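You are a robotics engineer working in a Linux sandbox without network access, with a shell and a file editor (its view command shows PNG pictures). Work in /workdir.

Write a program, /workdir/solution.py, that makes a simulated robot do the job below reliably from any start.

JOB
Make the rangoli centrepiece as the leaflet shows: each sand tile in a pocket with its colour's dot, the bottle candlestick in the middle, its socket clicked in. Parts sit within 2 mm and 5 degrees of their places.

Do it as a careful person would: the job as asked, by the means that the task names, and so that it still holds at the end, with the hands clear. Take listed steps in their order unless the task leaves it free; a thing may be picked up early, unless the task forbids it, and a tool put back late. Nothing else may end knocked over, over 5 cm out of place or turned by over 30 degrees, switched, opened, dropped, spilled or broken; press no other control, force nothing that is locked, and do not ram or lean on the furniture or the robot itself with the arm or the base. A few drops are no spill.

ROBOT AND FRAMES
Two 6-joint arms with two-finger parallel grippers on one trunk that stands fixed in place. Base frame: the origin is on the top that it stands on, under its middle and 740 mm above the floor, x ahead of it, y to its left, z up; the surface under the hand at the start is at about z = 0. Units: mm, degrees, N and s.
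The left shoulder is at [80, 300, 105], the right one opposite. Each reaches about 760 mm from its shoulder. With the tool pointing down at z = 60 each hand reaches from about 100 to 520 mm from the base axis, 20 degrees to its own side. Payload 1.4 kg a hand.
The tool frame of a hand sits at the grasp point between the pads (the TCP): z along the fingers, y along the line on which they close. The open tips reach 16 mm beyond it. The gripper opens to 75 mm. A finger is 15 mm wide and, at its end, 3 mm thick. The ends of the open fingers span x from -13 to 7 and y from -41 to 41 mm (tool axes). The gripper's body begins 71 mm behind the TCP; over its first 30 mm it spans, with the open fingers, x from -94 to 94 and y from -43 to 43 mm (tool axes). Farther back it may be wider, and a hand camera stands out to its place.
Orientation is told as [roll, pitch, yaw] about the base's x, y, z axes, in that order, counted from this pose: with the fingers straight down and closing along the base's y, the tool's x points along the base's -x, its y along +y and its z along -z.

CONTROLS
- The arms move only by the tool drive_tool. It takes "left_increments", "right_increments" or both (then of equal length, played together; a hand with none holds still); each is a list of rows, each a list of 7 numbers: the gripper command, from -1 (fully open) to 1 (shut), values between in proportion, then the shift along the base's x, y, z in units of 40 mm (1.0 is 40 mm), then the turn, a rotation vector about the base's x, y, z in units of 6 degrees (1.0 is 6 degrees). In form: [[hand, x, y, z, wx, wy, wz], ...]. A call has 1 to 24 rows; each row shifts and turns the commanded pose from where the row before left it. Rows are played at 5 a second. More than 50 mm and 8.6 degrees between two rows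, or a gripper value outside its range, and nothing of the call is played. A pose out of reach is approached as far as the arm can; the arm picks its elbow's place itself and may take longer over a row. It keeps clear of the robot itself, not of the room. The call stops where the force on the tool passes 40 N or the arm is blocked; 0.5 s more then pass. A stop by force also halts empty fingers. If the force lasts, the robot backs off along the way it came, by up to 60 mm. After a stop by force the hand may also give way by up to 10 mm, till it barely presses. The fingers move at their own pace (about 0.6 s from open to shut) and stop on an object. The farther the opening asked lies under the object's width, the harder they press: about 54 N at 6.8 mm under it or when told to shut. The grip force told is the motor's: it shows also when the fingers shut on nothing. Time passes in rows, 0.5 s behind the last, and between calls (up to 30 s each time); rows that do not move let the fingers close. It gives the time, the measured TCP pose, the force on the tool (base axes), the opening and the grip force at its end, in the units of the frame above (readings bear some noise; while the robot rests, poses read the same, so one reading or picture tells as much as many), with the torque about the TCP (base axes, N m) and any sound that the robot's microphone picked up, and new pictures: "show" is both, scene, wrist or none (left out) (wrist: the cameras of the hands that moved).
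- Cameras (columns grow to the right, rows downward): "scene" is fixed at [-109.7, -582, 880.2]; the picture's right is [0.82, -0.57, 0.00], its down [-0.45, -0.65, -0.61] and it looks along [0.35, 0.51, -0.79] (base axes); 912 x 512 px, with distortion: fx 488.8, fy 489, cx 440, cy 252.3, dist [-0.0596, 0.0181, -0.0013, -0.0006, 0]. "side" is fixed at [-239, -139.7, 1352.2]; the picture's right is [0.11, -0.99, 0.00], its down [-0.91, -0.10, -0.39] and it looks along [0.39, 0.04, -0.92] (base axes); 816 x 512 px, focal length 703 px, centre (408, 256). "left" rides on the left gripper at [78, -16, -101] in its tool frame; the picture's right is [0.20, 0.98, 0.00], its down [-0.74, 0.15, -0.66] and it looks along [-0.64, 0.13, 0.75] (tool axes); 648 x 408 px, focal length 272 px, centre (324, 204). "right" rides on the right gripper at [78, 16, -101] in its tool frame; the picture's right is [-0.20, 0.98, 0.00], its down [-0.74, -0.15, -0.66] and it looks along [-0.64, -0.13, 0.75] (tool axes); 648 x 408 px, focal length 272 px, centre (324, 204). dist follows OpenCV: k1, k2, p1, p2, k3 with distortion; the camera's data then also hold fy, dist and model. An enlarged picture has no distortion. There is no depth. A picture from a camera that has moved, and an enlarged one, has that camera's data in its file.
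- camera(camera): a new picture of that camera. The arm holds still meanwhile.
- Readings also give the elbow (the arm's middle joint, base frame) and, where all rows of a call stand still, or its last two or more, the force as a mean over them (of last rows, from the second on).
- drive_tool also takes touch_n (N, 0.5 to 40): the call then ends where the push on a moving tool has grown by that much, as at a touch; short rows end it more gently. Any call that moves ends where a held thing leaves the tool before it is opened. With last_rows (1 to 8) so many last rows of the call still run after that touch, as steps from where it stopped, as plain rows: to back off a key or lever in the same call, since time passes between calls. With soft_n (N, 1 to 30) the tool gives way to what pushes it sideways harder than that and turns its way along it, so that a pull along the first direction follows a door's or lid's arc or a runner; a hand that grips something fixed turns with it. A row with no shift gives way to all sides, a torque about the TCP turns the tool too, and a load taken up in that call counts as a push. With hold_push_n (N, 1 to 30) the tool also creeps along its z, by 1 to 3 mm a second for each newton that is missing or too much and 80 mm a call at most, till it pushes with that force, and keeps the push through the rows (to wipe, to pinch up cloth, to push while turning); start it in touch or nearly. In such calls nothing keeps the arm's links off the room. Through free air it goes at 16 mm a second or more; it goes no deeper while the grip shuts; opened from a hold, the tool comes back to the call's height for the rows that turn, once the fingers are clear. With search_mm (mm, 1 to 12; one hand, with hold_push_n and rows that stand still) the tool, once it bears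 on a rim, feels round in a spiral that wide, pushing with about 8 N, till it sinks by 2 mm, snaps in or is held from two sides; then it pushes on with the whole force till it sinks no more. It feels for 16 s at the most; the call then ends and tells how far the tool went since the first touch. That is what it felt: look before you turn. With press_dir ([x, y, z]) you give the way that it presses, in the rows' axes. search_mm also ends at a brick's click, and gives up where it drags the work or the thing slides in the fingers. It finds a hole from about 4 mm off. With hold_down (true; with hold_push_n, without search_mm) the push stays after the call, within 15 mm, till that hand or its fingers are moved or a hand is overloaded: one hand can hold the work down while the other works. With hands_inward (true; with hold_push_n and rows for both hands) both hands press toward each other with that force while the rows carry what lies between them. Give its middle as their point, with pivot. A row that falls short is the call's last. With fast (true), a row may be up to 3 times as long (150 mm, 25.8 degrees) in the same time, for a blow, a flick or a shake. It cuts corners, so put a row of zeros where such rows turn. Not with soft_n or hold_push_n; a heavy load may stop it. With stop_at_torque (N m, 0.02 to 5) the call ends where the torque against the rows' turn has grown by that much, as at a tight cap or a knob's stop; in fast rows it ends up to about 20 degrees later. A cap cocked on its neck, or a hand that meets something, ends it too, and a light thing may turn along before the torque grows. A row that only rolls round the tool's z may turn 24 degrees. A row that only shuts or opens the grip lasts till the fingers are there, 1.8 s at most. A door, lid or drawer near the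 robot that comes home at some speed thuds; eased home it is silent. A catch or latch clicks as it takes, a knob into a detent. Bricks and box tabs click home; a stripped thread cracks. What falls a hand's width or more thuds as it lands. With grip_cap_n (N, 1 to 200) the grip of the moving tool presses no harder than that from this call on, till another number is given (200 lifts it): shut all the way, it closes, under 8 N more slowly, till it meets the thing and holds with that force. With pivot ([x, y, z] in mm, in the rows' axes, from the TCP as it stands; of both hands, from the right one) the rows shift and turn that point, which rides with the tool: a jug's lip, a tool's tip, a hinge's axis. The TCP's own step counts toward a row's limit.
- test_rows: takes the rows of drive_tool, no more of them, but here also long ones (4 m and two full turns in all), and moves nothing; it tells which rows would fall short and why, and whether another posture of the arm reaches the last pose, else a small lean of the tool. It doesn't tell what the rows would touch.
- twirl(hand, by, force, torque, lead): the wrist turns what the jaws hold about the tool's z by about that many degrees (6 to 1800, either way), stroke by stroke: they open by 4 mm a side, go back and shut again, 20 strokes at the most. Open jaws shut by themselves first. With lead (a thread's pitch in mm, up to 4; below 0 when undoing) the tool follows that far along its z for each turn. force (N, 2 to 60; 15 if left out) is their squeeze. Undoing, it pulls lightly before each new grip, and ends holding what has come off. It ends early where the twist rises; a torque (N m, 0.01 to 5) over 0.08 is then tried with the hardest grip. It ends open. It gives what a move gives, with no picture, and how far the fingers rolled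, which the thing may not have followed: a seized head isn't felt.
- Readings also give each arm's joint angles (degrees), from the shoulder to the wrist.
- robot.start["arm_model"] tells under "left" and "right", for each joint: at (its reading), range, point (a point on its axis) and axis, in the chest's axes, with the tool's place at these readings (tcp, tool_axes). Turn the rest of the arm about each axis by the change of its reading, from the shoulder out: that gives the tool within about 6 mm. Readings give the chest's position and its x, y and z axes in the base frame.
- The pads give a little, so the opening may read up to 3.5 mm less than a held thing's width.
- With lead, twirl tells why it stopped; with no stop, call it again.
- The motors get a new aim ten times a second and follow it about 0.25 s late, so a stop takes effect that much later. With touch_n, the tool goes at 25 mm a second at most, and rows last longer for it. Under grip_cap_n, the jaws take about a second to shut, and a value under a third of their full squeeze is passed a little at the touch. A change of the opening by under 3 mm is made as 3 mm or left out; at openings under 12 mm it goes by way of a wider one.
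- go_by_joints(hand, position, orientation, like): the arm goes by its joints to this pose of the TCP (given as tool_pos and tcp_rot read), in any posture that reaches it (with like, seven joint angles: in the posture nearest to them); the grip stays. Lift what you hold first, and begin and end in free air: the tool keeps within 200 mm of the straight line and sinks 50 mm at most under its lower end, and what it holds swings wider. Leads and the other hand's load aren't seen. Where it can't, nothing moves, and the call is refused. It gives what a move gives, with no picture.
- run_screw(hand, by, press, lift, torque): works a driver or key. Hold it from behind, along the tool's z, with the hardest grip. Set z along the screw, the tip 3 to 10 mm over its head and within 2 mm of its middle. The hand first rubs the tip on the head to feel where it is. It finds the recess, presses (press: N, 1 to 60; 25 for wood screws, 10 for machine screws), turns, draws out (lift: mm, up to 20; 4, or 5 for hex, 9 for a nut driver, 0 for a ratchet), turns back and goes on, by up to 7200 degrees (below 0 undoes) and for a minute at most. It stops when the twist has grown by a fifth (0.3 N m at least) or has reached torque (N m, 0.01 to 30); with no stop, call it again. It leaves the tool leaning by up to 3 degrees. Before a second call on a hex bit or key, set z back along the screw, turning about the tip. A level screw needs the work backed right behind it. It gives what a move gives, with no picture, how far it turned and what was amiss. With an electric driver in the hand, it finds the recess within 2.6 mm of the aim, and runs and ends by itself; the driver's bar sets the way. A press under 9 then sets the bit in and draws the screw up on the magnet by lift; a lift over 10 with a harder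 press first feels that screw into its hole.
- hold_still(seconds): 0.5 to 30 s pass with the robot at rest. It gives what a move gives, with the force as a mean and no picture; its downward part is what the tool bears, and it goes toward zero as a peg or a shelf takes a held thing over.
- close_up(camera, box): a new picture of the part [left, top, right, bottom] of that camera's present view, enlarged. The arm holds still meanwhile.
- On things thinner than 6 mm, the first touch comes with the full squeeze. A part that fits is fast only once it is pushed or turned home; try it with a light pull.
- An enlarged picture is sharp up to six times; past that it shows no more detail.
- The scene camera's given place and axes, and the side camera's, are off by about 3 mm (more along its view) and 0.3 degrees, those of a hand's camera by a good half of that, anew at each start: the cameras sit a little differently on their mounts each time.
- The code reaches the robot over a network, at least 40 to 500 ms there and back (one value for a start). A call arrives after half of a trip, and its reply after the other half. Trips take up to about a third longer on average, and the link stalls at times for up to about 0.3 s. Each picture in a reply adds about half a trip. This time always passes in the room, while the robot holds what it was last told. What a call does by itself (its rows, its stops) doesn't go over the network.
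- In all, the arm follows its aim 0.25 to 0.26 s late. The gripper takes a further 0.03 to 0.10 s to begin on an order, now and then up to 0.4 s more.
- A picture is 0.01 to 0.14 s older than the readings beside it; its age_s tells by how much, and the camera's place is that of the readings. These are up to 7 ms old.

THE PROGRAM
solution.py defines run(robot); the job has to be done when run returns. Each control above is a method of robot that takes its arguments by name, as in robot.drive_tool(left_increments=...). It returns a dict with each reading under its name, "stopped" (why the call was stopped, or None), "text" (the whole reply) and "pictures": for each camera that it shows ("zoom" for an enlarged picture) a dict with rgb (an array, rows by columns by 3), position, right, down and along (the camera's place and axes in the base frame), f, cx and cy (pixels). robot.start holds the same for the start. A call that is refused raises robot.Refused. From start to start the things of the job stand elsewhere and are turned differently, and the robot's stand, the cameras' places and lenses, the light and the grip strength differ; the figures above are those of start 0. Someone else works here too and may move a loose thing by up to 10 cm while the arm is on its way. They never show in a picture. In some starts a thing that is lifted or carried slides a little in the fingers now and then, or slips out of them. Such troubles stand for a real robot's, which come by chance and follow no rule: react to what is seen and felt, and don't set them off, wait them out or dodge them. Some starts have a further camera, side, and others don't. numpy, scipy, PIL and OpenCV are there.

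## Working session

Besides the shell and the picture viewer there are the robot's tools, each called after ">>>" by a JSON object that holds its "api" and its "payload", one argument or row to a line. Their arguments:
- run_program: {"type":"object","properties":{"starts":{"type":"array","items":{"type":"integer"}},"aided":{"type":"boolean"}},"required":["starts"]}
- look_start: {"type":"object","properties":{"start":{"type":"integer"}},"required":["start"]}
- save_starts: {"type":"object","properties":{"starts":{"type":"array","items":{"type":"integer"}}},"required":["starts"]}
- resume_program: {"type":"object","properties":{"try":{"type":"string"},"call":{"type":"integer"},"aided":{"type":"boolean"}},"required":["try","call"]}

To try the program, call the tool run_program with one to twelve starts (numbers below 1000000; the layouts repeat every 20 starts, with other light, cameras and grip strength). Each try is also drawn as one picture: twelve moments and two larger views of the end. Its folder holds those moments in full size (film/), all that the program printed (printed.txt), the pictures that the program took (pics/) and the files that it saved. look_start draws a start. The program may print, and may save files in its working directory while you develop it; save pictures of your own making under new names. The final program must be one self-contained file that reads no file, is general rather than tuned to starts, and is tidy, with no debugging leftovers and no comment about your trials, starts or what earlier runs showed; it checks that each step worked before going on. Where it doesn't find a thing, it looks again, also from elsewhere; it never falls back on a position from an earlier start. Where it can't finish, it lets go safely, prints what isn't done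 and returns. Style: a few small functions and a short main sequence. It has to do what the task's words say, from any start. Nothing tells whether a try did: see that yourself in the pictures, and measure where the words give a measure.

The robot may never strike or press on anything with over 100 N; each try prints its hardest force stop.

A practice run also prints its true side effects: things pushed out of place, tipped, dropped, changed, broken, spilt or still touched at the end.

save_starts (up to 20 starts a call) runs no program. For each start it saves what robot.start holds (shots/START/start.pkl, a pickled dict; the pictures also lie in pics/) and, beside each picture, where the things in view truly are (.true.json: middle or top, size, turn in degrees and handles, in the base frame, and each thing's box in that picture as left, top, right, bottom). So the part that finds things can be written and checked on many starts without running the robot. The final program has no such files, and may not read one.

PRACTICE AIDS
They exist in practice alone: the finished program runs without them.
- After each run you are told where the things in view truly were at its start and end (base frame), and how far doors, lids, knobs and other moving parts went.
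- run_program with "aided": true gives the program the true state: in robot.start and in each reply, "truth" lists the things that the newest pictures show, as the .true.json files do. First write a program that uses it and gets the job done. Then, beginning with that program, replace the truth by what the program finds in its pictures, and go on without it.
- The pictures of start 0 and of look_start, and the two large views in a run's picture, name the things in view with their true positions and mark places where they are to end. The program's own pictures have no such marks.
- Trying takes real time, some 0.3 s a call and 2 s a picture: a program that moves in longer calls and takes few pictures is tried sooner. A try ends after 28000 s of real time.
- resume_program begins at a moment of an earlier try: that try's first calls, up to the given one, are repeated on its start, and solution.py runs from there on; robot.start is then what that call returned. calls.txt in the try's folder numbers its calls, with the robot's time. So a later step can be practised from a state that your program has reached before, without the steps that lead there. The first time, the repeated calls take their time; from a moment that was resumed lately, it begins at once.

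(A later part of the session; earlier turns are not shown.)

View /workdir/v/a.png

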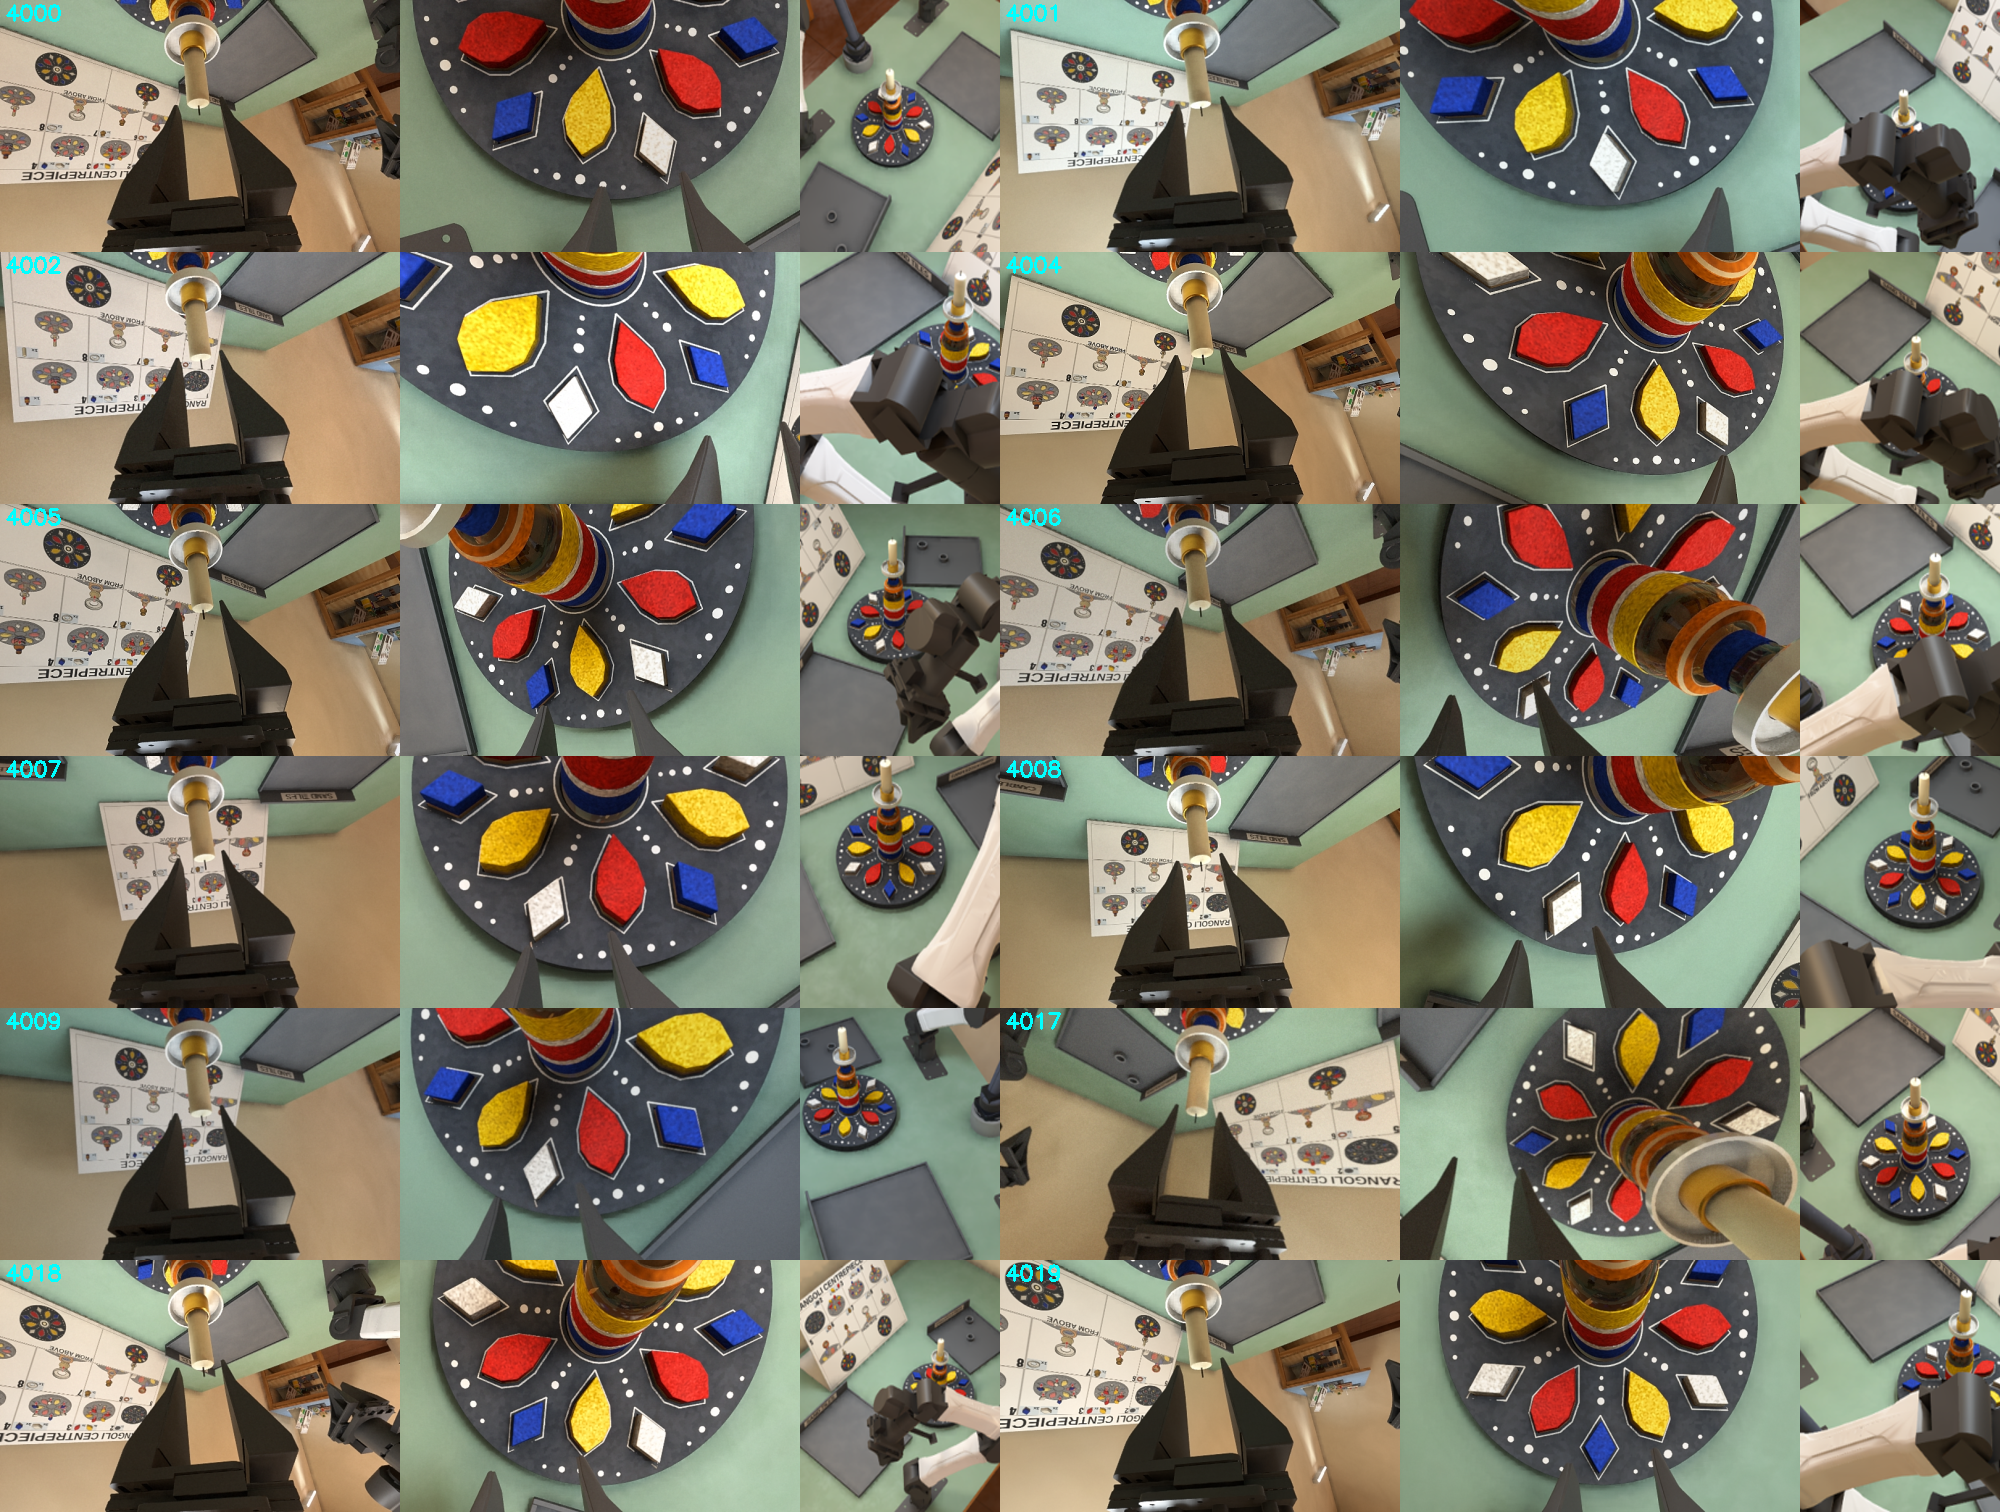

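```bash
cd /workdir; cat dev/zooms.py; ls runs/037_start4000/pics | grep png | sort -n | sed -n 43,80p | tr '\n' ' '; python dev/zooms.py 037_start4000 125 260 a
```

```text
import glob,sys,os,cv2,numpy as np
r=sys.argv[1];a,b=int(sys.argv[2]),int(sys.argv[3]);ims=[]
for f in sorted(glob.glob(f'/workdir/runs/{r}/pics/*_zoom.png'),key=lambda f:int(os.path.basename(f).split('_')[0])):
    n=int(os.path.basename(f).split('_')[0])
    if a<=n<=b:
        im=cv2.resize(cv2.imread(f),(240,151),interpolation=cv2.INTER_AREA);cv2.putText(im,str(n),(5,20),0,.6,(255,255,0),2);ims.append(im)
while len(ims)%8: ims.append(ims[0]*0)
cv2.imwrite(f'/workdir/v/{sys.argv[4]}.png',np.vstack([np.hstack(ims[k:k+8]) for k in range(0,len(ims),8)]))
120_left.png 122_left.png 123_zoom.png 133_zoom.png 134_left.png 143_left.png 144_zoom.png 147_left.png 148_zoom.png 156_zoom.png 157_left.png 164_left.png 165_zoom.png 171_right.png 172_zoom.png 180_zoom.png 181_right.png 189_right.png 190_zoom.png 192_right.png 193_zoom.png 207_zoom.png 208_right.png 217_right.png 218_zoom.png 222_left.png 223_zoom.png 231_zoom.png 234_zoom.png 239_left.png 240_zoom.png 244_left.png 246_left.png 248_left.png 249_zoom.png 257_zoom.png 258_left.png 267_left.png 
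```

View /workdir/v/a.png

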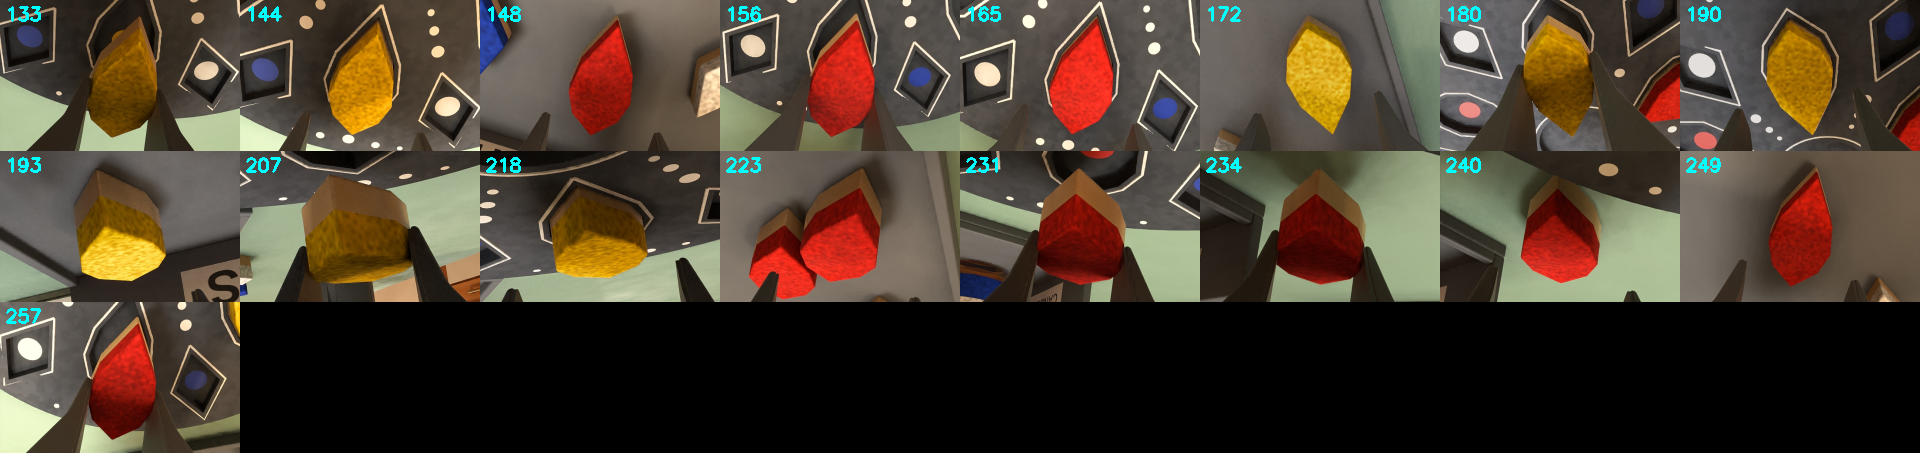

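>>> {"api": "run_program", "payload": {
  "starts": [4010,4011,4012,4013,4014,4015,4016,5101,6217,7330,8444,9552]
}}

```text
start 4010: the program ran to its end; ended at 1199 s after 651 calls; force stops 0; side effects: none; picture: runs/038_start4010/film.png
truly, at the start (base frame, mm): rangoli slate middle [266.0, -120.0, 10.0], turned 4.0 degrees; red petal tile middle [263.0, 264.0, 15.0], turned -45.0 degrees; yellow petal tile middle [321.0, 169.0, 15.0], turned 19.0 degrees; red petal tile middle [454.0, -6.0, 9.0], turned 34.0 degrees; yellow petal tile middle [257.0, 103.0, 15.0], turned 176.0 degrees; red petal tile middle [349.0, 277.0, 15.0], turned 9.0 degrees; yellow petal tile middle [418.0, 97.0, 15.0], turned 135.0 degrees; blue diamond tile middle [317.0, 93.0, 15.0], turned 102.0 degrees; white diamond tile middle [478.0, 212.0, 15.0], turned 132.0 degrees; blue diamond tile middle [441.0, 161.0, 15.0], turned 6.0 degrees; white diamond tile middle [190.0, 248.0, 9.0], turned 93.0 degrees; blue diamond tile middle [349.0, 219.0, 15.0], turned 6.0 degrees; white diamond tile middle [441.0, 277.0, 15.0], turned -4.0 degrees; striped stubby bottle middle [369.0, -364.0, 81.0], turned -99.0 degrees; orange neck ring middle [222.0, -322.0, 12.0], turned -93.0 degrees; drip dish middle [306.0, -472.0, 12.0], turned 90.0 degrees
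truly, at the end (base frame, mm): rangoli slate middle [266.0, -120.0, 10.0], turned 4.0 degrees; red petal tile middle [209.0, -158.0, 23.0], turned -146.0 degrees; yellow petal tile middle [325.0, -80.0, 23.0], turned 34.0 degrees; red petal tile middle [261.0, -49.0, 23.0], turned 94.0 degrees; yellow petal tile middle [204.0, -88.0, 23.0], turned 154.0 degrees; red petal tile middle [330.0, -150.0, 23.0], turned -26.0 degrees; yellow petal tile middle [271.0, -190.0, 23.0], turned -86.0 degrees; blue diamond tile middle [225.0, -204.0, 23.0], turned 64.0 degrees; white diamond tile middle [320.0, -199.0, 23.0], turned 124.0 degrees; blue diamond tile middle [362.0, -113.0, 23.0], turned 4.0 degrees; white diamond tile middle [171.0, -126.0, 23.0], turned 5.0 degrees; blue diamond tile middle [214.0, -41.0, 23.0], turned -56.0 degrees; white diamond tile middle [309.0, -34.0, 23.0], turned -116.0 degrees; striped stubby bottle middle [267.0, -120.0, 89.0], turned -48.0 degrees; orange neck ring middle [268.0, -120.0, 128.0], turned -132.0 degrees; drip dish middle [267.0, -120.0, 174.0], turned 157.0 degrees

start 4011: the program ran to its end; ended at 1135 s after 612 calls; force stops 0; side effects: none; picture: runs/038_start4011/film.png
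truly, at the start (base frame, mm): rangoli slate middle [227.0, -99.0, 10.0], turned -91.0 degrees; red petal tile middle [215.0, 222.0, 15.0], turned -10.0 degrees; yellow petal tile middle [305.0, 161.0, 15.0], turned 170.0 degrees; red petal tile middle [399.0, 215.0, 15.0], turned 7.0 degrees; yellow petal tile middle [217.0, 128.0, 15.0], turned 47.0 degrees; red petal tile middle [309.0, 277.0, 15.0], turned 7.0 degrees; yellow petal tile middle [422.0, 81.0, 15.0], turned 11.0 degrees; blue diamond tile middle [332.0, 108.0, 15.0], turned 33.0 degrees; white diamond tile middle [217.0, 280.0, 15.0], turned 4.0 degrees; blue diamond tile middle [371.0, 167.0, 15.0], turned -163.0 degrees; white diamond tile middle [141.0, 170.0, 9.0], turned -96.0 degrees; blue diamond tile middle [307.0, 219.0, 15.0], turned 4.0 degrees; white diamond tile middle [401.0, 273.0, 15.0], turned -6.0 degrees; striped stubby bottle middle [309.0, -346.0, 81.0], turned -91.0 degrees; orange neck ring middle [157.0, -345.0, 12.0], turned 165.0 degrees; drip dish middle [232.0, -476.0, 12.0], turned 52.0 degrees
truly, at the end (base frame, mm): rangoli slate middle [227.0, -99.0, 10.0], turned -91.0 degrees; red petal tile middle [193.0, -37.0, 23.0], turned 118.0 degrees; yellow petal tile middle [264.0, -39.0, 23.0], turned 59.0 degrees; red petal tile middle [191.0, -159.0, 23.0], turned -121.0 degrees; yellow petal tile middle [157.0, -98.0, 23.0], turned 178.0 degrees; red petal tile middle [297.0, -101.0, 23.0], turned -1.0 degrees; yellow petal tile middle [261.0, -161.0, 23.0], turned -61.0 degrees; blue diamond tile middle [225.0, -194.0, 23.0], turned -91.0 degrees; white diamond tile middle [230.0, -4.0, 23.0], turned -91.0 degrees; blue diamond tile middle [310.0, -54.0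, 23.0], turned -152.0 degrees; white diamond tile middle [308.0, -149.0, 23.0], turned -32.0 degrees; blue diamond tile middle [146.0, -50.0, 23.0], turned -31.0 degrees; white diamond tile middle [144.0, -144.0, 23.0], turned 29.0 degrees; striped stubby bottle middle [227.0, -100.0, 89.0], turned -31.0 degrees; orange neck ring middle [228.0, -100.0, 128.0], turned 118.0 degrees; drip dish middle [228.0, -99.0, 174.0], turned 172.0 degrees

start 4012: the program ran to its end; ended at 6639 s after 2362 calls; force stops 0; side effects: none; picture: runs/038_start4012/film.png
truly, at the start (base frame, mm): rangoli slate middle [275.0, -105.0, 10.0], turned -90.0 degrees; red petal tile middle [298.0, 202.0, 15.0], turned -136.0 degrees; yellow petal tile middle [149.0, 3.0, 9.0], turned -108.0 degrees; red petal tile middle [372.0, 223.0, 15.0], turned -99.0 degrees; yellow petal tile middle [237.0, 94.0, 15.0], turned 136.0 degrees; red petal tile middle [303.0, 283.0, 15.0], turned 8.0 degrees; yellow petal tile middle [392.0, 108.0, 15.0], turned -9.0 degrees; blue diamond tile middle [305.0, 99.0, 15.0], turned 30.0 degrees; white diamond tile middle [443.0, 19.0, 9.0], turned 27.0 degrees; blue diamond tile middle [430.0, 174.0, 15.0], turned -52.0 degrees; white diamond tile middle [428.0, 231.0, 15.0], turned -143.0 degrees; blue diamond tile middle [223.0, 163.0, 15.0], turned 131.0 degrees; white diamond tile middle [438.0, 285.0, 15.0], turned -92.0 degrees; striped stubby bottle middle [304.0, -336.0, 81.0], turned -84.0 degrees; orange neck ring middle [435.0, -312.0, 6.0], turned 157.0 degrees; drip dish middle [222.0, -459.0, 12.0], turned 99.0 degrees
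truly, at the end (base frame, mm): rangoli slate middle [275.0, -105.0, 10.0], turned -90.0 degrees; red petal tile middle [240.0, -44.0, 23.0], turned 120.0 degrees; yellow petal tile middle [205.0, -105.0, 23.0], turned 180.0 degrees; red petal tile middle [345.0, -105.0, 23.0], turned 0.0 degrees; yellow petal tile middle [310.0, -45.0, 23.0], turned 60.0 degrees; red petal tile middle [240.0, -166.0, 23.0], turned -120.0 degrees; yellow petal tile middle [310.0, -166.0, 23.0], turned -59.0 degrees; blue diamond tile middle [357.0, -58.0, 23.0], turned 30.0 degrees; white diamond tile middle [275.0, -9.0, 23.0], turned 90.0 degrees; blue diamond tile middle [275.0, -200.0, 23.0], turned -90.0 degrees; white diamond tile middle [356.0, -153.0, 25.0], turned 149.0 degrees; blue diamond tile middle [193.0, -58.0, 23.0], turned 150.0 degrees; white diamond tile middle [193.0, -152.0, 23.0], turned -150.0 degrees; striped stubby bottle middle [342.0, -149.0, 58.0], turned 27.0 degrees; orange neck ring middle [375.0, -171.0, 64.0], turned -127.0 degrees; drip dish middle [222.0, -459.0, 12.0], turned 99.0 degrees
Trouble: something has been moved
Trouble: the place for the socket cannot be made out
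Trouble: something has been moved
Trouble: something has been moved
Trouble: not found: bottle
Trouble: not found: white diamond, bottle
Trouble: not found: white diamond, bottle
Trouble: not found: white diamond, bottle
Trouble: not found: white diamond, bottle, ring
Trouble: there is no clear way for the right arm
Trouble: not found: bottle, ring
Trouble: not found: bottle, ring
Trouble: not found: white diamond, bottle
Trouble: not found: white diamond, bottle
Trouble: not found: white diamond, bottle
Trouble: not found: white diamond, bottle
Not done: yellow petal, white diamond, white diamond, bottle, ring, socket, dish, candle

start 4013: the program ran to its end; ended at 933 s after 545 calls; force stops 0; side effects: none; picture: runs/038_start4013/film.png
truly, at the start (base frame, mm): rangoli slate middle [300.0, -73.0, 10.0], turned -87.0 degrees; red petal tile middle [257.0, 269.0, 15.0], turned -8.0 degrees; yellow petal tile middle [349.0, 211.0, 15.0], turned 172.0 degrees; red petal tile middle [441.0, 269.0, 15.0], turned 9.0 degrees; yellow petal tile middle [257.0, 153.0, 15.0], turned 176.0 degrees; red petal tile middle [349.0, 327.0, 15.0], turned 9.0 degrees; yellow petal tile middle [441.0, 153.0, 15.0], turned -8.0 degrees; blue diamond tile middle [326.0, 127.0, 15.0], turned 154.0 degrees; white diamond tile middle [257.0, 327.0, 15.0], turned 6.0 degrees; blue diamond tile middle [441.0, 211.0, 15.0], turned 6.0 degrees; white diamond tile middle [190.0, 247.0, 9.0], turned 45.0 degrees; blue diamond tile middle [349.0, 269.0, 15.0], turned 6.0 degrees; white diamond tile middle [441.0, 327.0, 15.0], turned -4.0 degrees; striped stubby bottle middle [385.0, -275.0, 81.0], turned -90.0 degrees; orange neck ring middle [319.0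, -254.0, 12.0], turned 174.0 degrees; drip dish middle [241.0, -305.0, 12.0], turned -150.0 degrees
truly, at the end (base frame, mm): rangoli slate middle [300.0, -73.0, 10.0], turned -87.0 degrees; red petal tile middle [370.0, -69.0, 23.0], turned 3.0 degrees; yellow petal tile middle [231.0, -77.0, 23.0], turned -177.0 degrees; red petal tile middle [262.0, -14.0, 23.0], turned 123.0 degrees; yellow petal tile middle [332.0, -11.0, 23.0], turned 63.0 degrees; red petal tile middle [268.0, -136.0, 23.0], turned -117.0 degrees; yellow petal tile middle [339.0, -132.0, 23.0], turned -57.0 degrees; blue diamond tile middle [305.0, -168.0, 23.0], turned 93.0 degrees; white diamond tile middle [295.0, 22.0, 23.0], turned -87.0 degrees; blue diamond tile middle [380.0, -21.0, 23.0], turned 33.0 degrees; white diamond tile middle [385.0, -116.0, 23.0], turned -28.0 degrees; blue diamond tile middle [216.0, -30.0, 23.0], turned -27.0 degrees; white diamond tile middle [220.0, -125.0, 23.0], turned -147.0 degrees; striped stubby bottle middle [301.0, -73.0, 89.0], turned -40.0 degrees; orange neck ring middle [301.0, -73.0, 128.0], turned 149.0 degrees; drip dish middle [301.0, -73.0, 174.0], turned -71.0 degrees

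start 4014: the program ran to its end; ended at 1343 s after 622 calls; force stops 0; side effects: none; picture: runs/038_start4014/film.png
truly, at the start (base frame, mm): rangoli slate middle [298.0, -108.0, 10.0], turned 9.0 degrees; red petal tile middle [257.0, 219.0, 15.0], turned -8.0 degrees; yellow petal tile middle [349.0, 161.0, 15.0], turned 172.0 degrees; red petal tile middle [409.0, 279.0, 15.0], turned 9.0 degrees; yellow petal tile middle [228.0, 101.0, 15.0], turned -115.0 degrees; red petal tile middle [322.0, 277.0, 15.0], turned -156.0 degrees; yellow petal tile middle [444.0, 86.0, 15.0], turned 152.0 degrees; blue diamond tile middle [349.0, 103.0, 15.0], turned 3.0 degrees; white diamond tile middle [192.0, 228.0, 9.0], turned -82.0 degrees; blue diamond tile middle [413.0, 188.0, 15.0], turned -133.0 degrees; white diamond tile middle [257.0, 161.0, 15.0], turned 3.0 degrees; blue diamond tile middle [326.0, 226.0, 15.0], turned -179.0 degrees; white diamond tile middle [518.0, 201.0, 9.0], turned 68.0 degrees; striped stubby bottle middle [355.0, -351.0, 81.0], turned -88.0 degrees; orange neck ring middle [307.0, -482.0, 12.0], turned -23.0 degrees; drip dish middle [211.0, -447.0, 12.0], turned -134.0 degrees
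truly, at the end (base frame, mm): rangoli slate middle [298.0, -108.0, 10.0], turned 9.0 degrees; red petal tile middle [244.0, -152.0, 23.0], turned -141.0 degrees; yellow petal tile middle [233.0, -83.0, 23.0], turned 159.0 degrees; red petal tile middle [364.0, -132.0, 23.0], turned -21.0 degrees; yellow petal tile middle [309.0, -176.0, 23.0], turned -81.0 degrees; red petal tile middle [287.0, -39.0, 23.0], turned 99.0 degrees; yellow petal tile middle [352.0, -63.0, 23.0], turned 39.0 degrees; blue diamond tile middle [392.0, -92.0, 23.0], turned 9.0 degrees; white diamond tile middle [205.0, -123.0, 23.0], turned -171.0 degrees; blue diamond tile middle [265.0, -196.0, 23.0], turned -111.0 degrees; white diamond tile middle [332.0, -19.0, 23.0], turned -111.0 degrees; blue diamond tile middle [239.0, -34.0, 23.0], turned 129.0 degrees; white diamond tile middle [359.0, -182.0, 23.0], turned -51.0 degrees; striped stubby bottle middle [299.0, -108.0, 89.0], turned -35.0 degrees; orange neck ring middle [299.0, -108.0, 128.0], turned 135.0 degrees; drip dish middle [299.0, -108.0, 174.0], turned -96.0 degrees
Trouble: something has been moved
Trouble: the white diamond is not where it was
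Trouble: the white diamond is not where it was

start 4015: the program ran to its end; ended at 1228 s after 651 calls; force stops 0; side effects: none; picture: runs/038_start4015/film.png
truly, at the start (base frame, mm): rangoli slate middle [290.0, -108.0, 10.0], turned 7.0 degrees; red petal tile middle [257.0, 219.0, 15.0], turned -8.0 degrees; yellow petal tile middle [349.0, 161.0, 15.0], turned 172.0 degrees; red petal tile middle [441.0, 219.0, 15.0], turned 9.0 degrees; yellow petal tile middle [257.0, 103.0, 15.0], turned 176.0 degrees; red petal tile middle [349.0, 277.0, 15.0], turned 9.0 degrees; yellow petal tile middle [472.0, 156.0, 15.0], turned -76.0 degrees; blue diamond tile middle [360.0, 78.0, 15.0], turned 41.0 degrees; white diamond tile middle [257.0, 277.0, 15.0], turned 6.0 degrees; blue diamond tile middle [492.0, 18.0, 9.0], turned 48.0 degrees; white diamond tile middle [193.0, 79.0, 9.0], turned -124.0 degrees; blue diamond tile middle [349.0, 219.0, 15.0], turned 6.0 degrees; white diamond tile middle [441.0, 277.0, 15.0], turned -4.0 degrees; striped stubby bottle middle [352.0, -360.0, 81.0], turned -104.0 degrees; orange neck ring middle [262.0, -361.0, 12.0], turned -127.0 degrees; drip dish middle [251.0, -461.0, 12.0], turned -40.0 degrees
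truly, at the end (base frame, mm): rangoli slate middle [290.0, -108.0, 10.0], turned 7.0 degrees; red petal tile middle [282.0, -39.0, 23.0], turned 97.0 degrees; yellow petal tile middle [226.0, -81.0, 23.0], turned 157.0 degrees; red petal tile middle [354.0, -136.0, 23.0], turned -24.0 degrees; yellow petal tile middle [346.0, -67.0, 23.0], turned 37.0 degrees; red petal tile middle [233.0, -150.0, 23.0], turned -143.0 degrees; yellow petal tile middle [298.0, -178.0, 23.0], turned -83.0 degrees; blue diamond tile middle [252.0, -195.0, 23.0], turned 67.0 degrees; white diamond tile middle [328.0, -21.0, 23.0], turned -113.0 degrees; blue diamond tile middle [384.0, -98.0, 23.0], turned 7.0 degrees; white diamond tile middle [347.0, -185.0, 23.0], turned -53.0 degrees; blue diamond tile middle [233.0, -32.0, 23.0], turned -53.0 degrees; white diamond tile middle [196.0, -119.0, 23.0], turned 6.0 degrees; striped stubby bottle middle [290.0, -109.0, 89.0], turned -52.0 degrees; orange neck ring middle [291.0, -109.0, 128.0], turned -44.0 degrees; drip dish middle [291.0, -109.0, 174.0], turned 58.0 degrees
Trouble: the candle is not where it was
Trouble: the candle is not where it was

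start 4016: the program ran to its end; ended at 1140 s after 611 calls; force stops 0; side effects: none; picture: runs/038_start4016/film.png
truly, at the start (base frame, mm): rangoli slate middle [325.0, -105.0, 10.0], turned -90.0 degrees; red petal tile middle [257.0, 219.0, 15.0], turned -8.0 degrees; yellow petal tile middle [349.0, 161.0, 15.0], turned 172.0 degrees; red petal tile middle [472.0, 236.0, 15.0], turned -163.0 degrees; yellow petal tile middle [282.0, 103.0, 15.0], turned -176.0 degrees; red petal tile middle [396.0, 285.0, 15.0], turned -153.0 degrees; yellow petal tile middle [441.0, 103.0, 15.0], turned -8.0 degrees; blue diamond tile middle [361.0, 45.0, 9.0], turned 2.0 degrees; white diamond tile middle [257.0, 277.0, 15.0], turned 6.0 degrees; blue diamond tile middle [445.0, 171.0, 15.0], turned -169.0 degrees; white diamond tile middle [381.0, 107.0, 15.0], turned -106.0 degrees; blue diamond tile middle [349.0, 219.0, 15.0], turned 6.0 degrees; white diamond tile middle [484.0, -1.0, 9.0], turned 103.0 degrees; striped stubby bottle middle [350.0, -348.0, 81.0], turned -78.0 degrees; orange neck ring middle [231.0, -367.0, 12.0], turned -78.0 degrees; drip dish middle [239.0, -484.0, 12.0], turned 172.0 degrees
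truly, at the end (base frame, mm): rangoli slate middle [325.0, -105.0, 10.0], turned -90.0 degrees; red petal tile middle [290.0, -166.0, 23.0], turned -120.0 degrees; yellow petal tile middle [256.0, -105.0, 23.0], turned 180.0 degrees; red petal tile middle [395.0, -105.0, 23.0], turned 0.0 degrees; yellow petal tile middle [360.0, -44.0, 23.0], turned 60.0 degrees; red petal tile middle [290.0, -44.0, 23.0], turned 120.0 degrees; yellow petal tile middle [360.0, -165.0, 23.0], turned -60.0 degrees; blue diamond tile middle [325.0, -200.0, 23.0], turned -90.0 degrees; white diamond tile middle [325.0, -10.0, 23.0], turned -90.0 degrees; blue diamond tile middle [243.0, -57.0, 23.0], turned 150.0 degrees; white diamond tile middle [243.0, -153.0, 23.0], turned -150.0 degrees; blue diamond tile middle [408.0, -57.0, 23.0], turned 30.0 degrees; white diamond tile middle [408.0, -152.0, 23.0], turned -30.0 degrees; striped stubby bottle middle [326.0, -105.0, 89.0], turned -33.0 degrees; orange neck ring middle [326.0, -106.0, 128.0], turned 26.0 degrees; drip dish middle [326.0, -105.0, 174.0], turned -160.0 degrees
Trouble: something has been moved

start 5101: the program ran to its end; ended at 986 s after 584 calls; force stops 0; side effects: none; picture: runs/038_start5101/film.png
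truly, at the start (base frame, mm): rangoli slate middle [244.0, -106.0, 10.0], turned 88.0 degrees; red petal tile middle [180.0, 122.0, 9.0], turned -98.0 degrees; yellow petal tile middle [349.0, 161.0, 15.0], turned 172.0 degrees; red petal tile middle [441.0, 219.0, 15.0], turned 9.0 degrees; yellow petal tile middle [266.0, 115.0, 15.0], turned 127.0 degrees; red petal tile middle [349.0, 277.0, 15.0], turned 9.0 degrees; yellow petal tile middle [412.0, 92.0, 15.0], turned -124.0 degrees; blue diamond tile middle [339.0, 78.0, 15.0], turned -173.0 degrees; white diamond tile middle [257.0, 277.0, 15.0], turned 6.0 degrees; blue diamond tile middle [470.0, 7.0, 9.0], turned 100.0 degrees; white diamond tile middle [194.0, 193.0, 9.0], turned 60.0 degrees; blue diamond tile middle [349.0, 219.0, 15.0], turned 6.0 degrees; white diamond tile middle [441.0, 277.0, 15.0], turned -4.0 degrees; striped stubby bottle middle [497.0, -390.0, 75.0], turned -123.0 degrees; orange neck ring middle [266.0, -357.0, 12.0], turned 23.0 degrees; drip dish middle [230.0, -464.0, 12.0], turned -165.0 degrees
truly, at the end (base frame, mm): rangoli slate middle [244.0, -106.0, 10.0], turned 88.0 degrees; red petal tile middle [276.0, -167.0, 23.0], turned -62.0 degrees; yellow petal tile middle [207.0, -165.0, 23.0], turned -122.0 degrees; red petal tile middle [281.0, -47.0, 23.0], turned 58.0 degrees; yellow petal tile middle [211.0, -44.0, 23.0], turned 118.0 degrees; red petal tile middle [174.0, -103.0, 23.0], turned 178.0 degrees; yellow petal tile middle [314.0, -109.0, 23.0], turned -2.0 degrees; blue diamond tile middle [324.0, -157.0, 23.0], turned -32.0 degrees; white diamond tile middle [164.0, -55.0, 23.0], turned -32.0 degrees; blue diamond tile middle [160.0, -150.0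, 23.0], turned 28.0 degrees; white diamond tile middle [240.0, -201.0, 23.0], turned -92.0 degrees; blue diamond tile middle [247.0, -11.0, 23.0], turned -92.0 degrees; white diamond tile middle [328.0, -61.0, 23.0], turned 28.0 degrees; striped stubby bottle middle [244.0, -106.0, 89.0], turned -67.0 degrees; orange neck ring middle [244.0, -106.0, 128.0], turned 108.0 degrees; drip dish middle [245.0, -106.0, 174.0], turned -124.0 degrees

start 6217: the program ran to its end; ended at 1099 s after 546 calls; force stops 0; side effects: none; picture: runs/038_start6217/film.png
truly, at the start (base frame, mm): rangoli slate middle [231.0, 91.0, 10.0], turned 87.0 degrees; red petal tile middle [222.0, 411.0, 15.0], turned -2.0 degrees; yellow petal tile middle [320.0, 363.0, 15.0], turned 178.0 degrees; red petal tile middle [405.0, 430.0, 15.0], turned 15.0 degrees; yellow petal tile middle [234.0, 296.0, 15.0], turned -178.0 degrees; red petal tile middle [308.0, 478.0, 15.0], turned 15.0 degrees; yellow petal tile middle [417.0, 314.0, 15.0], turned -2.0 degrees; blue diamond tile middle [325.0, 305.0, 15.0], turned 9.0 degrees; white diamond tile middle [207.0, 472.0, 15.0], turned -23.0 degrees; blue diamond tile middle [411.0, 372.0, 15.0], turned 12.0 degrees; white diamond tile middle [228.0, 354.0, 15.0], turned 9.0 degrees; blue diamond tile middle [314.0, 421.0, 15.0], turned 12.0 degrees; white diamond tile middle [489.0, 206.0, 9.0], turned -93.0 degrees; striped stubby bottle middle [311.0, -134.0, 81.0], turned -87.0 degrees; orange neck ring middle [470.0, -192.0, 6.0], turned 77.0 degrees; drip dish middle [197.0, -255.0, 12.0], turned -87.0 degrees
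truly, at the end (base frame, mm): rangoli slate middle [231.0, 92.0, 10.0], turned 87.0 degrees; red petal tile middle [263.0, 29.0, 23.0], turned -63.0 degrees; yellow petal tile middle [200.0, 154.0, 23.0], turned 117.0 degrees; red petal tile middle [162.0, 95.0, 23.0], turned 177.0 degrees; yellow petal tile middle [193.0, 33.0, 23.0], turned -123.0 degrees; red petal tile middle [270.0, 150.0, 23.0], turned 57.0 degrees; yellow petal tile middle [301.0, 88.0, 23.0], turned -3.0 degrees; blue diamond tile middle [311.0, 40.0, 23.0], turned -33.0 degrees; white diamond tile middle [152.0, 143.0, 23.0], turned 146.0 degrees; blue diamond tile middle [146.0, 48.0, 23.0], turned -153.0 degrees; white diamond tile middle [316.0, 135.0, 23.0], turned 27.0 degrees; blue diamond tile middle [236.0, 187.0, 23.0], turned -93.0 degrees; white diamond tile middle [226.0, -3.0, 23.0], turned -93.0 degrees; striped stubby bottle middle [231.0, 92.0, 89.0], turned -46.0 degrees; orange neck ring middle [232.0, 92.0, 128.0], turned 133.0 degrees; drip dish middle [232.0, 92.0, 174.0], turned -46.0 degrees

start 7330: the program ran to its end; ended at 958 s after 596 calls; force stops 0; side effects: none; picture: runs/038_start7330/film.png
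truly, at the start (base frame, mm): rangoli slate middle [266.0, -120.0, 10.0], turned 4.0 degrees; red petal tile middle [263.0, 264.0, 15.0], turned -45.0 degrees; yellow petal tile middle [321.0, 169.0, 15.0], turned 19.0 degrees; red petal tile middle [454.0, -6.0, 9.0], turned 34.0 degrees; yellow petal tile middle [257.0, 103.0, 15.0], turned 176.0 degrees; red petal tile middle [349.0, 277.0, 15.0], turned 9.0 degrees; yellow petal tile middle [418.0, 97.0, 15.0], turned 135.0 degrees; blue diamond tile middle [317.0, 93.0, 15.0], turned 102.0 degrees; white diamond tile middle [478.0, 212.0, 15.0], turned 132.0 degrees; blue diamond tile middle [441.0, 161.0, 15.0], turned 6.0 degrees; white diamond tile middle [190.0, 248.0, 9.0], turned 93.0 degrees; blue diamond tile middle [349.0, 219.0, 15.0], turned 6.0 degrees; white diamond tile middle [441.0, 277.0, 15.0], turned -4.0 degrees; striped stubby bottle middle [369.0, -364.0, 81.0], turned -99.0 degrees; orange neck ring middle [222.0, -322.0, 12.0], turned -93.0 degrees; drip dish middle [306.0, -472.0, 12.0], turned 90.0 degrees
truly, at the end (base frame, mm): rangoli slate middle [266.0, -120.0, 10.0], turned 4.0 degrees; red petal tile middle [209.0, -158.0, 23.0], turned -146.0 degrees; yellow petal tile middle [271.0, -190.0, 23.0], turned -86.0 degrees; red petal tile middle [262.0, -50.0, 23.0], turned 94.0 degrees; yellow petal tile middle [204.0, -89.0, 23.0], turned 154.0 degrees; red petal tile middle [329.0, -151.0, 23.0], turned -26.0 degrees; yellow petal tile middle [324.0, -80.0, 23.0], turned 34.0 degrees; blue diamond tile middle [225.0, -205.0, 23.0], turned 64.0 degrees; white diamond tile middle [171.0, -126.0, 23.0], turned 4.0 degrees; blue diamond tile middle [362.0, -113.0, 23.0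], turned 4.0 degrees; white diamond tile middle [320.0, -198.0, 23.0], turned 125.0 degrees; blue diamond tile middle [214.0, -40.0, 23.0], turned -56.0 degrees; white diamond tile middle [308.0, -34.0, 23.0], turned -116.0 degrees; striped stubby bottle middle [267.0, -120.0, 89.0], turned -48.0 degrees; orange neck ring middle [268.0, -120.0, 128.0], turned -133.0 degrees; drip dish middle [268.0, -120.0, 174.0], turned 155.0 degrees

start 8444: the program ran to its end; ended at 1099 s after 635 calls; force stops 0; side effects: none; picture: runs/038_start8444/film.png
truly, at the start (base frame, mm): rangoli slate middle [269.0, -104.0, 10.0], turned -86.0 degrees; red petal tile middle [257.0, 214.0, 15.0], turned -4.0 degrees; yellow petal tile middle [353.0, 162.0, 15.0], turned 176.0 degrees; red petal tile middle [441.0, 226.0, 15.0], turned 13.0 degrees; yellow petal tile middle [265.0, 98.0, 15.0], turned 180.0 degrees; red petal tile middle [345.0, 278.0, 15.0], turned 13.0 degrees; yellow petal tile middle [448.0, 110.0, 15.0], turned -4.0 degrees; blue diamond tile middle [357.0, 104.0, 15.0], turned 7.0 degrees; white diamond tile middle [253.0, 272.0, 15.0], turned 10.0 degrees; blue diamond tile middle [515.0, 279.0, 9.0], turned 58.0 degrees; white diamond tile middle [261.0, 156.0, 15.0], turned 7.0 degrees; blue diamond tile middle [349.0, 220.0, 15.0], turned 10.0 degrees; white diamond tile middle [437.0, 284.0, 15.0], turned 0.0 degrees; striped stubby bottle middle [498.0, -389.0, 75.0], turned 41.0 degrees; orange neck ring middle [371.0, -342.0, 12.0], turned 1.0 degrees; drip dish middle [335.0, -439.0, 12.0], turned 38.0 degrees
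truly, at the end (base frame, mm): rangoli slate middle [269.0, -104.0, 10.0], turned -86.0 degrees; red petal tile middle [230.0, -46.0, 23.0], turned 124.0 degrees; yellow petal tile middle [200.0, -108.0, 23.0], turned -176.0 degrees; red petal tile middle [339.0, -99.0, 23.0], turned 4.0 degrees; yellow petal tile middle [300.0, -41.0, 23.0], turned 64.0 degrees; red petal tile middle [238.0, -167.0, 23.0], turned -116.0 degrees; yellow petal tile middle [308.0, -162.0, 23.0], turned -56.0 degrees; blue diamond tile middle [348.0, -51.0, 23.0], turned -147.0 degrees; white diamond tile middle [191.0, -156.0, 23.0], turned 34.0 degrees; blue diamond tile middle [276.0, -199.0, 23.0], turned -86.0 degrees; white diamond tile middle [263.0, -9.0, 23.0], turned -86.0 degrees; blue diamond tile middle [184.0, -62.0, 23.0], turned -26.0 degrees; white diamond tile middle [355.0, -146.0, 23.0], turned -26.0 degrees; striped stubby bottle middle [270.0, -104.0, 89.0], turned 105.0 degrees; orange neck ring middle [269.0, -104.0, 128.0], turned 51.0 degrees; drip dish middle [270.0, -104.0, 174.0], turned 118.0 degrees

start 9552: the program ran to its end; ended at 1068 s after 553 calls; force stops 0; side effects: none; picture: runs/038_start9552/film.png
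truly, at the start (base frame, mm): rangoli slate middle [275.0, -105.0, 10.0], turned -90.0 degrees; red petal tile middle [298.0, 202.0, 15.0], turned -136.0 degrees; yellow petal tile middle [149.0, 3.0, 9.0], turned -108.0 degrees; red petal tile middle [372.0, 223.0, 15.0], turned -99.0 degrees; yellow petal tile middle [237.0, 94.0, 15.0], turned 136.0 degrees; red petal tile middle [303.0, 283.0, 15.0], turned 8.0 degrees; yellow petal tile middle [392.0, 108.0, 15.0], turned -9.0 degrees; blue diamond tile middle [305.0, 99.0, 15.0], turned 30.0 degrees; white diamond tile middle [443.0, 19.0, 9.0], turned 27.0 degrees; blue diamond tile middle [430.0, 174.0, 15.0], turned -52.0 degrees; white diamond tile middle [428.0, 231.0, 15.0], turned -143.0 degrees; blue diamond tile middle [223.0, 163.0, 15.0], turned 131.0 degrees; white diamond tile middle [438.0, 285.0, 15.0], turned -92.0 degrees; striped stubby bottle middle [304.0, -336.0, 81.0], turned -84.0 degrees; orange neck ring middle [435.0, -312.0, 6.0], turned 157.0 degrees; drip dish middle [222.0, -459.0, 12.0], turned 99.0 degrees
truly, at the end (base frame, mm): rangoli slate middle [275.0, -105.0, 10.0], turned -90.0 degrees; red petal tile middle [240.0, -45.0, 23.0], turned 120.0 degrees; yellow petal tile middle [205.0, -105.0, 23.0], turned 180.0 degrees; red petal tile middle [345.0, -105.0, 23.0], turned 0.0 degrees; yellow petal tile middle [310.0, -45.0, 23.0], turned 60.0 degrees; red petal tile middle [240.0, -166.0, 23.0], turned -120.0 degrees; yellow petal tile middle [310.0, -166.0, 23.0], turned -60.0 degrees; blue diamond tile middle [357.0, -57.0, 23.0], turned 30.0 degrees; white diamond tile middle [275.0, -10.0, 23.0], turned 90.0 degrees; blue diamond tile middle [275.0, -200.0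, 23.0], turned -90.0 degrees; white diamond tile middle [358.0, -153.0, 23.0], turned 150.0 degrees; blue diamond tile middle [193.0, -58.0, 23.0], turned 150.0 degrees; white diamond tile middle [192.0, -152.0, 23.0], turned -150.0 degrees; striped stubby bottle middle [275.0, -105.0, 89.0], turned -40.0 degrees; orange neck ring middle [275.0, -104.0, 128.0], turned -159.0 degrees; drip dish middle [275.0, -105.0, 174.0], turned -157.0 degrees
```

```bash
cd /workdir; ls runs/038_start4012/pics | grep png | sort -n | awk -F_ '$1>430 && $1<640' | tr '\n' ' '; python dev/zooms.py 038_start4012 430 640 a
```

```text
435_left.png 436_zoom.png 440_right.png 441_zoom.png 451_zoom.png 452_right.png 464_right.png 465_zoom.png 467_right.png 468_zoom.png 473_zoom.png 477_zoom.png 478_right.png 486_right.png 487_zoom.png 489_right.png 490_zoom.png 495_zoom.png 498_zoom.png 499_right.png 500_zoom.png 516_right.png 517_zoom.png 519_right.png 521_right.png 523_right.png 525_right.png 526_zoom.png 532_zoom.png 536_zoom.png 537_right.png 538_zoom.png 560_zoom.png 561_right.png 562_zoom.png 567_zoom.png 572_right.png 573_zoom.png 575_right.png 578_right.png 579_zoom.png 582_right.png 585_right.png 589_right.png 591_right.png 593_right.png 596_right.png 598_right.png 601_right.png 603_right.png 606_left.png 608_left.png 612_right.png 615_left.png 617_left.png 619_left.png 621_left.png 623_left.png 625_left.png 627_left.png 629_left.png 631_left.png 634_left.png 636_left.png 639_right.png 
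```

View /workdir/v/a.png

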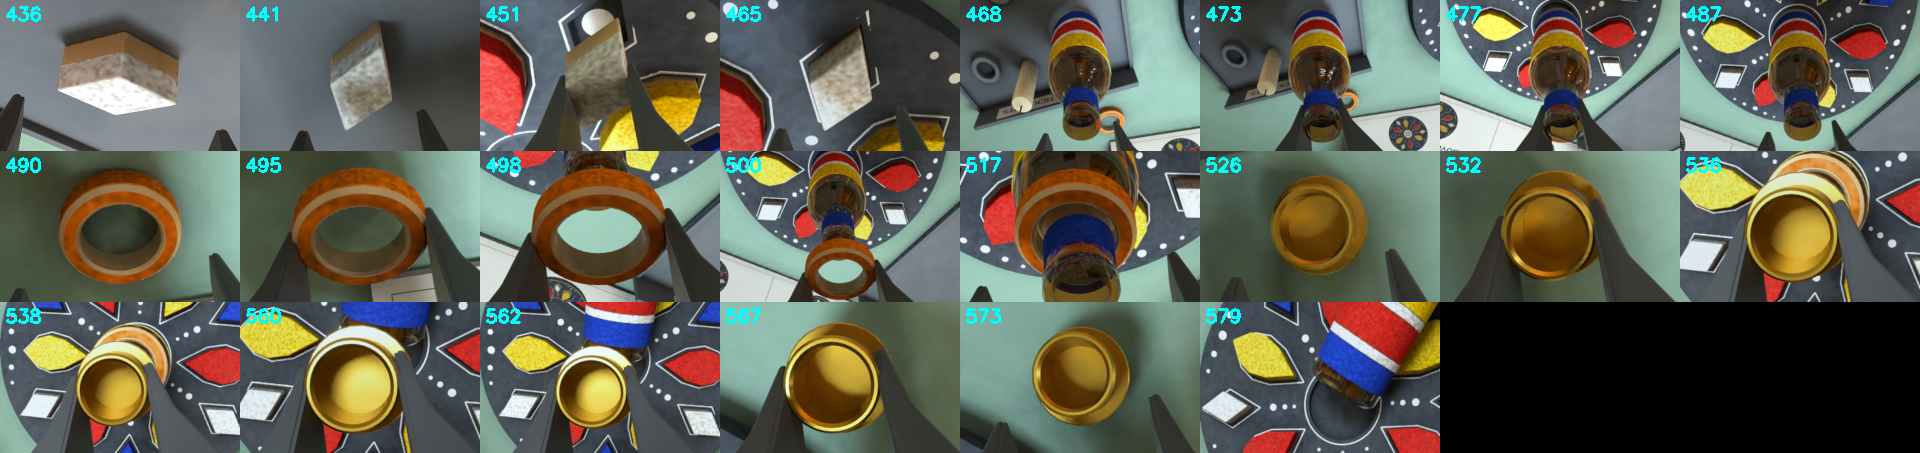

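```bash
cd /workdir/dev; ls ../runs/038_start4012/pics | grep png | sort -n | sed -n 5,44p | tr '\n' ' '; sed -n '490,520p' ../runs/038_start4012/calls.txt | tr '\n' ';'; ls ../shots/12/start.pkl; ls ../runs/038_start4012/film | tr '\n' ' '
```

```text
006_left.png 009_left.png 012_left.png 014_left.png 017_left.png 020_left.png 022_left.png 025_left.png 028_left.png 030_left.png 035_right.png 037_right.png 040_right.png 042_right.png 045_right.png 048_right.png 050_right.png 053_right.png 056_right.png 058_right.png 064_zoom.png 066_zoom.png 069_zoom.png 071_zoom.png 076_zoom.png 080_zoom.png 083_zoom.png 085_zoom.png 091_zoom.png 094_zoom.png 096_zoom.png 099_zoom.png 101_zoom.png 106_zoom.png 108_zoom.png 111_zoom.png 114_zoom.png 117_zoom.png 122_left.png 123_zoom.png 490 1076.1 s drive_tool;491 1077.7 s drive_tool;492 1079.3 s drive_tool;493 1080.8 s drive_tool;494 1082.4 s drive_tool;495 1084.0 s drive_tool;496 1085.6 s drive_tool;497 1087.2 s drive_tool;498 1088.7 s drive_tool;499 1090.3 s drive_tool;500 1091.9 s drive_tool;501 1093.4 s drive_tool;502 1095.0 s drive_tool;503 1096.9 s drive_tool;504 1098.7 s drive_tool;505 1100.7 s drive_tool;506 1102.2 s drive_tool;507 1102.7 s close_up;508 1103.5 s camera;509 1104.3 s close_up;510 1106.0 s drive_tool;511 1113.2 s drive_tool;512 1115.9 s drive_tool;513 1116.4 s close_up;514 1118.5 s drive_tool;515 1120.7 s drive_tool;516 1122.2 s drive_tool;517 1124.2 s drive_tool;518 1124.7 s camera;519 1125.5 s close_up;520 1130.8 s drive_tool;../shots/12/start.pkl
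00_0s.png 01_115s.png 02_273s.png 03_648s.png 04_1113s.png 05_1704s.png 06_2335s.png 07_3186s.png 08_3924s.png 09_4826s.png 10_5637s.png 11_6639s.png 
```

>>> {"api": "save_starts", "payload": {
  "starts": [4012]
}}

```text
shots/4012: start.pkl, pics/000_scene.true.json, pics/000_right.true.json, pics/000_left.true.json, pics/000_side.true.json
```

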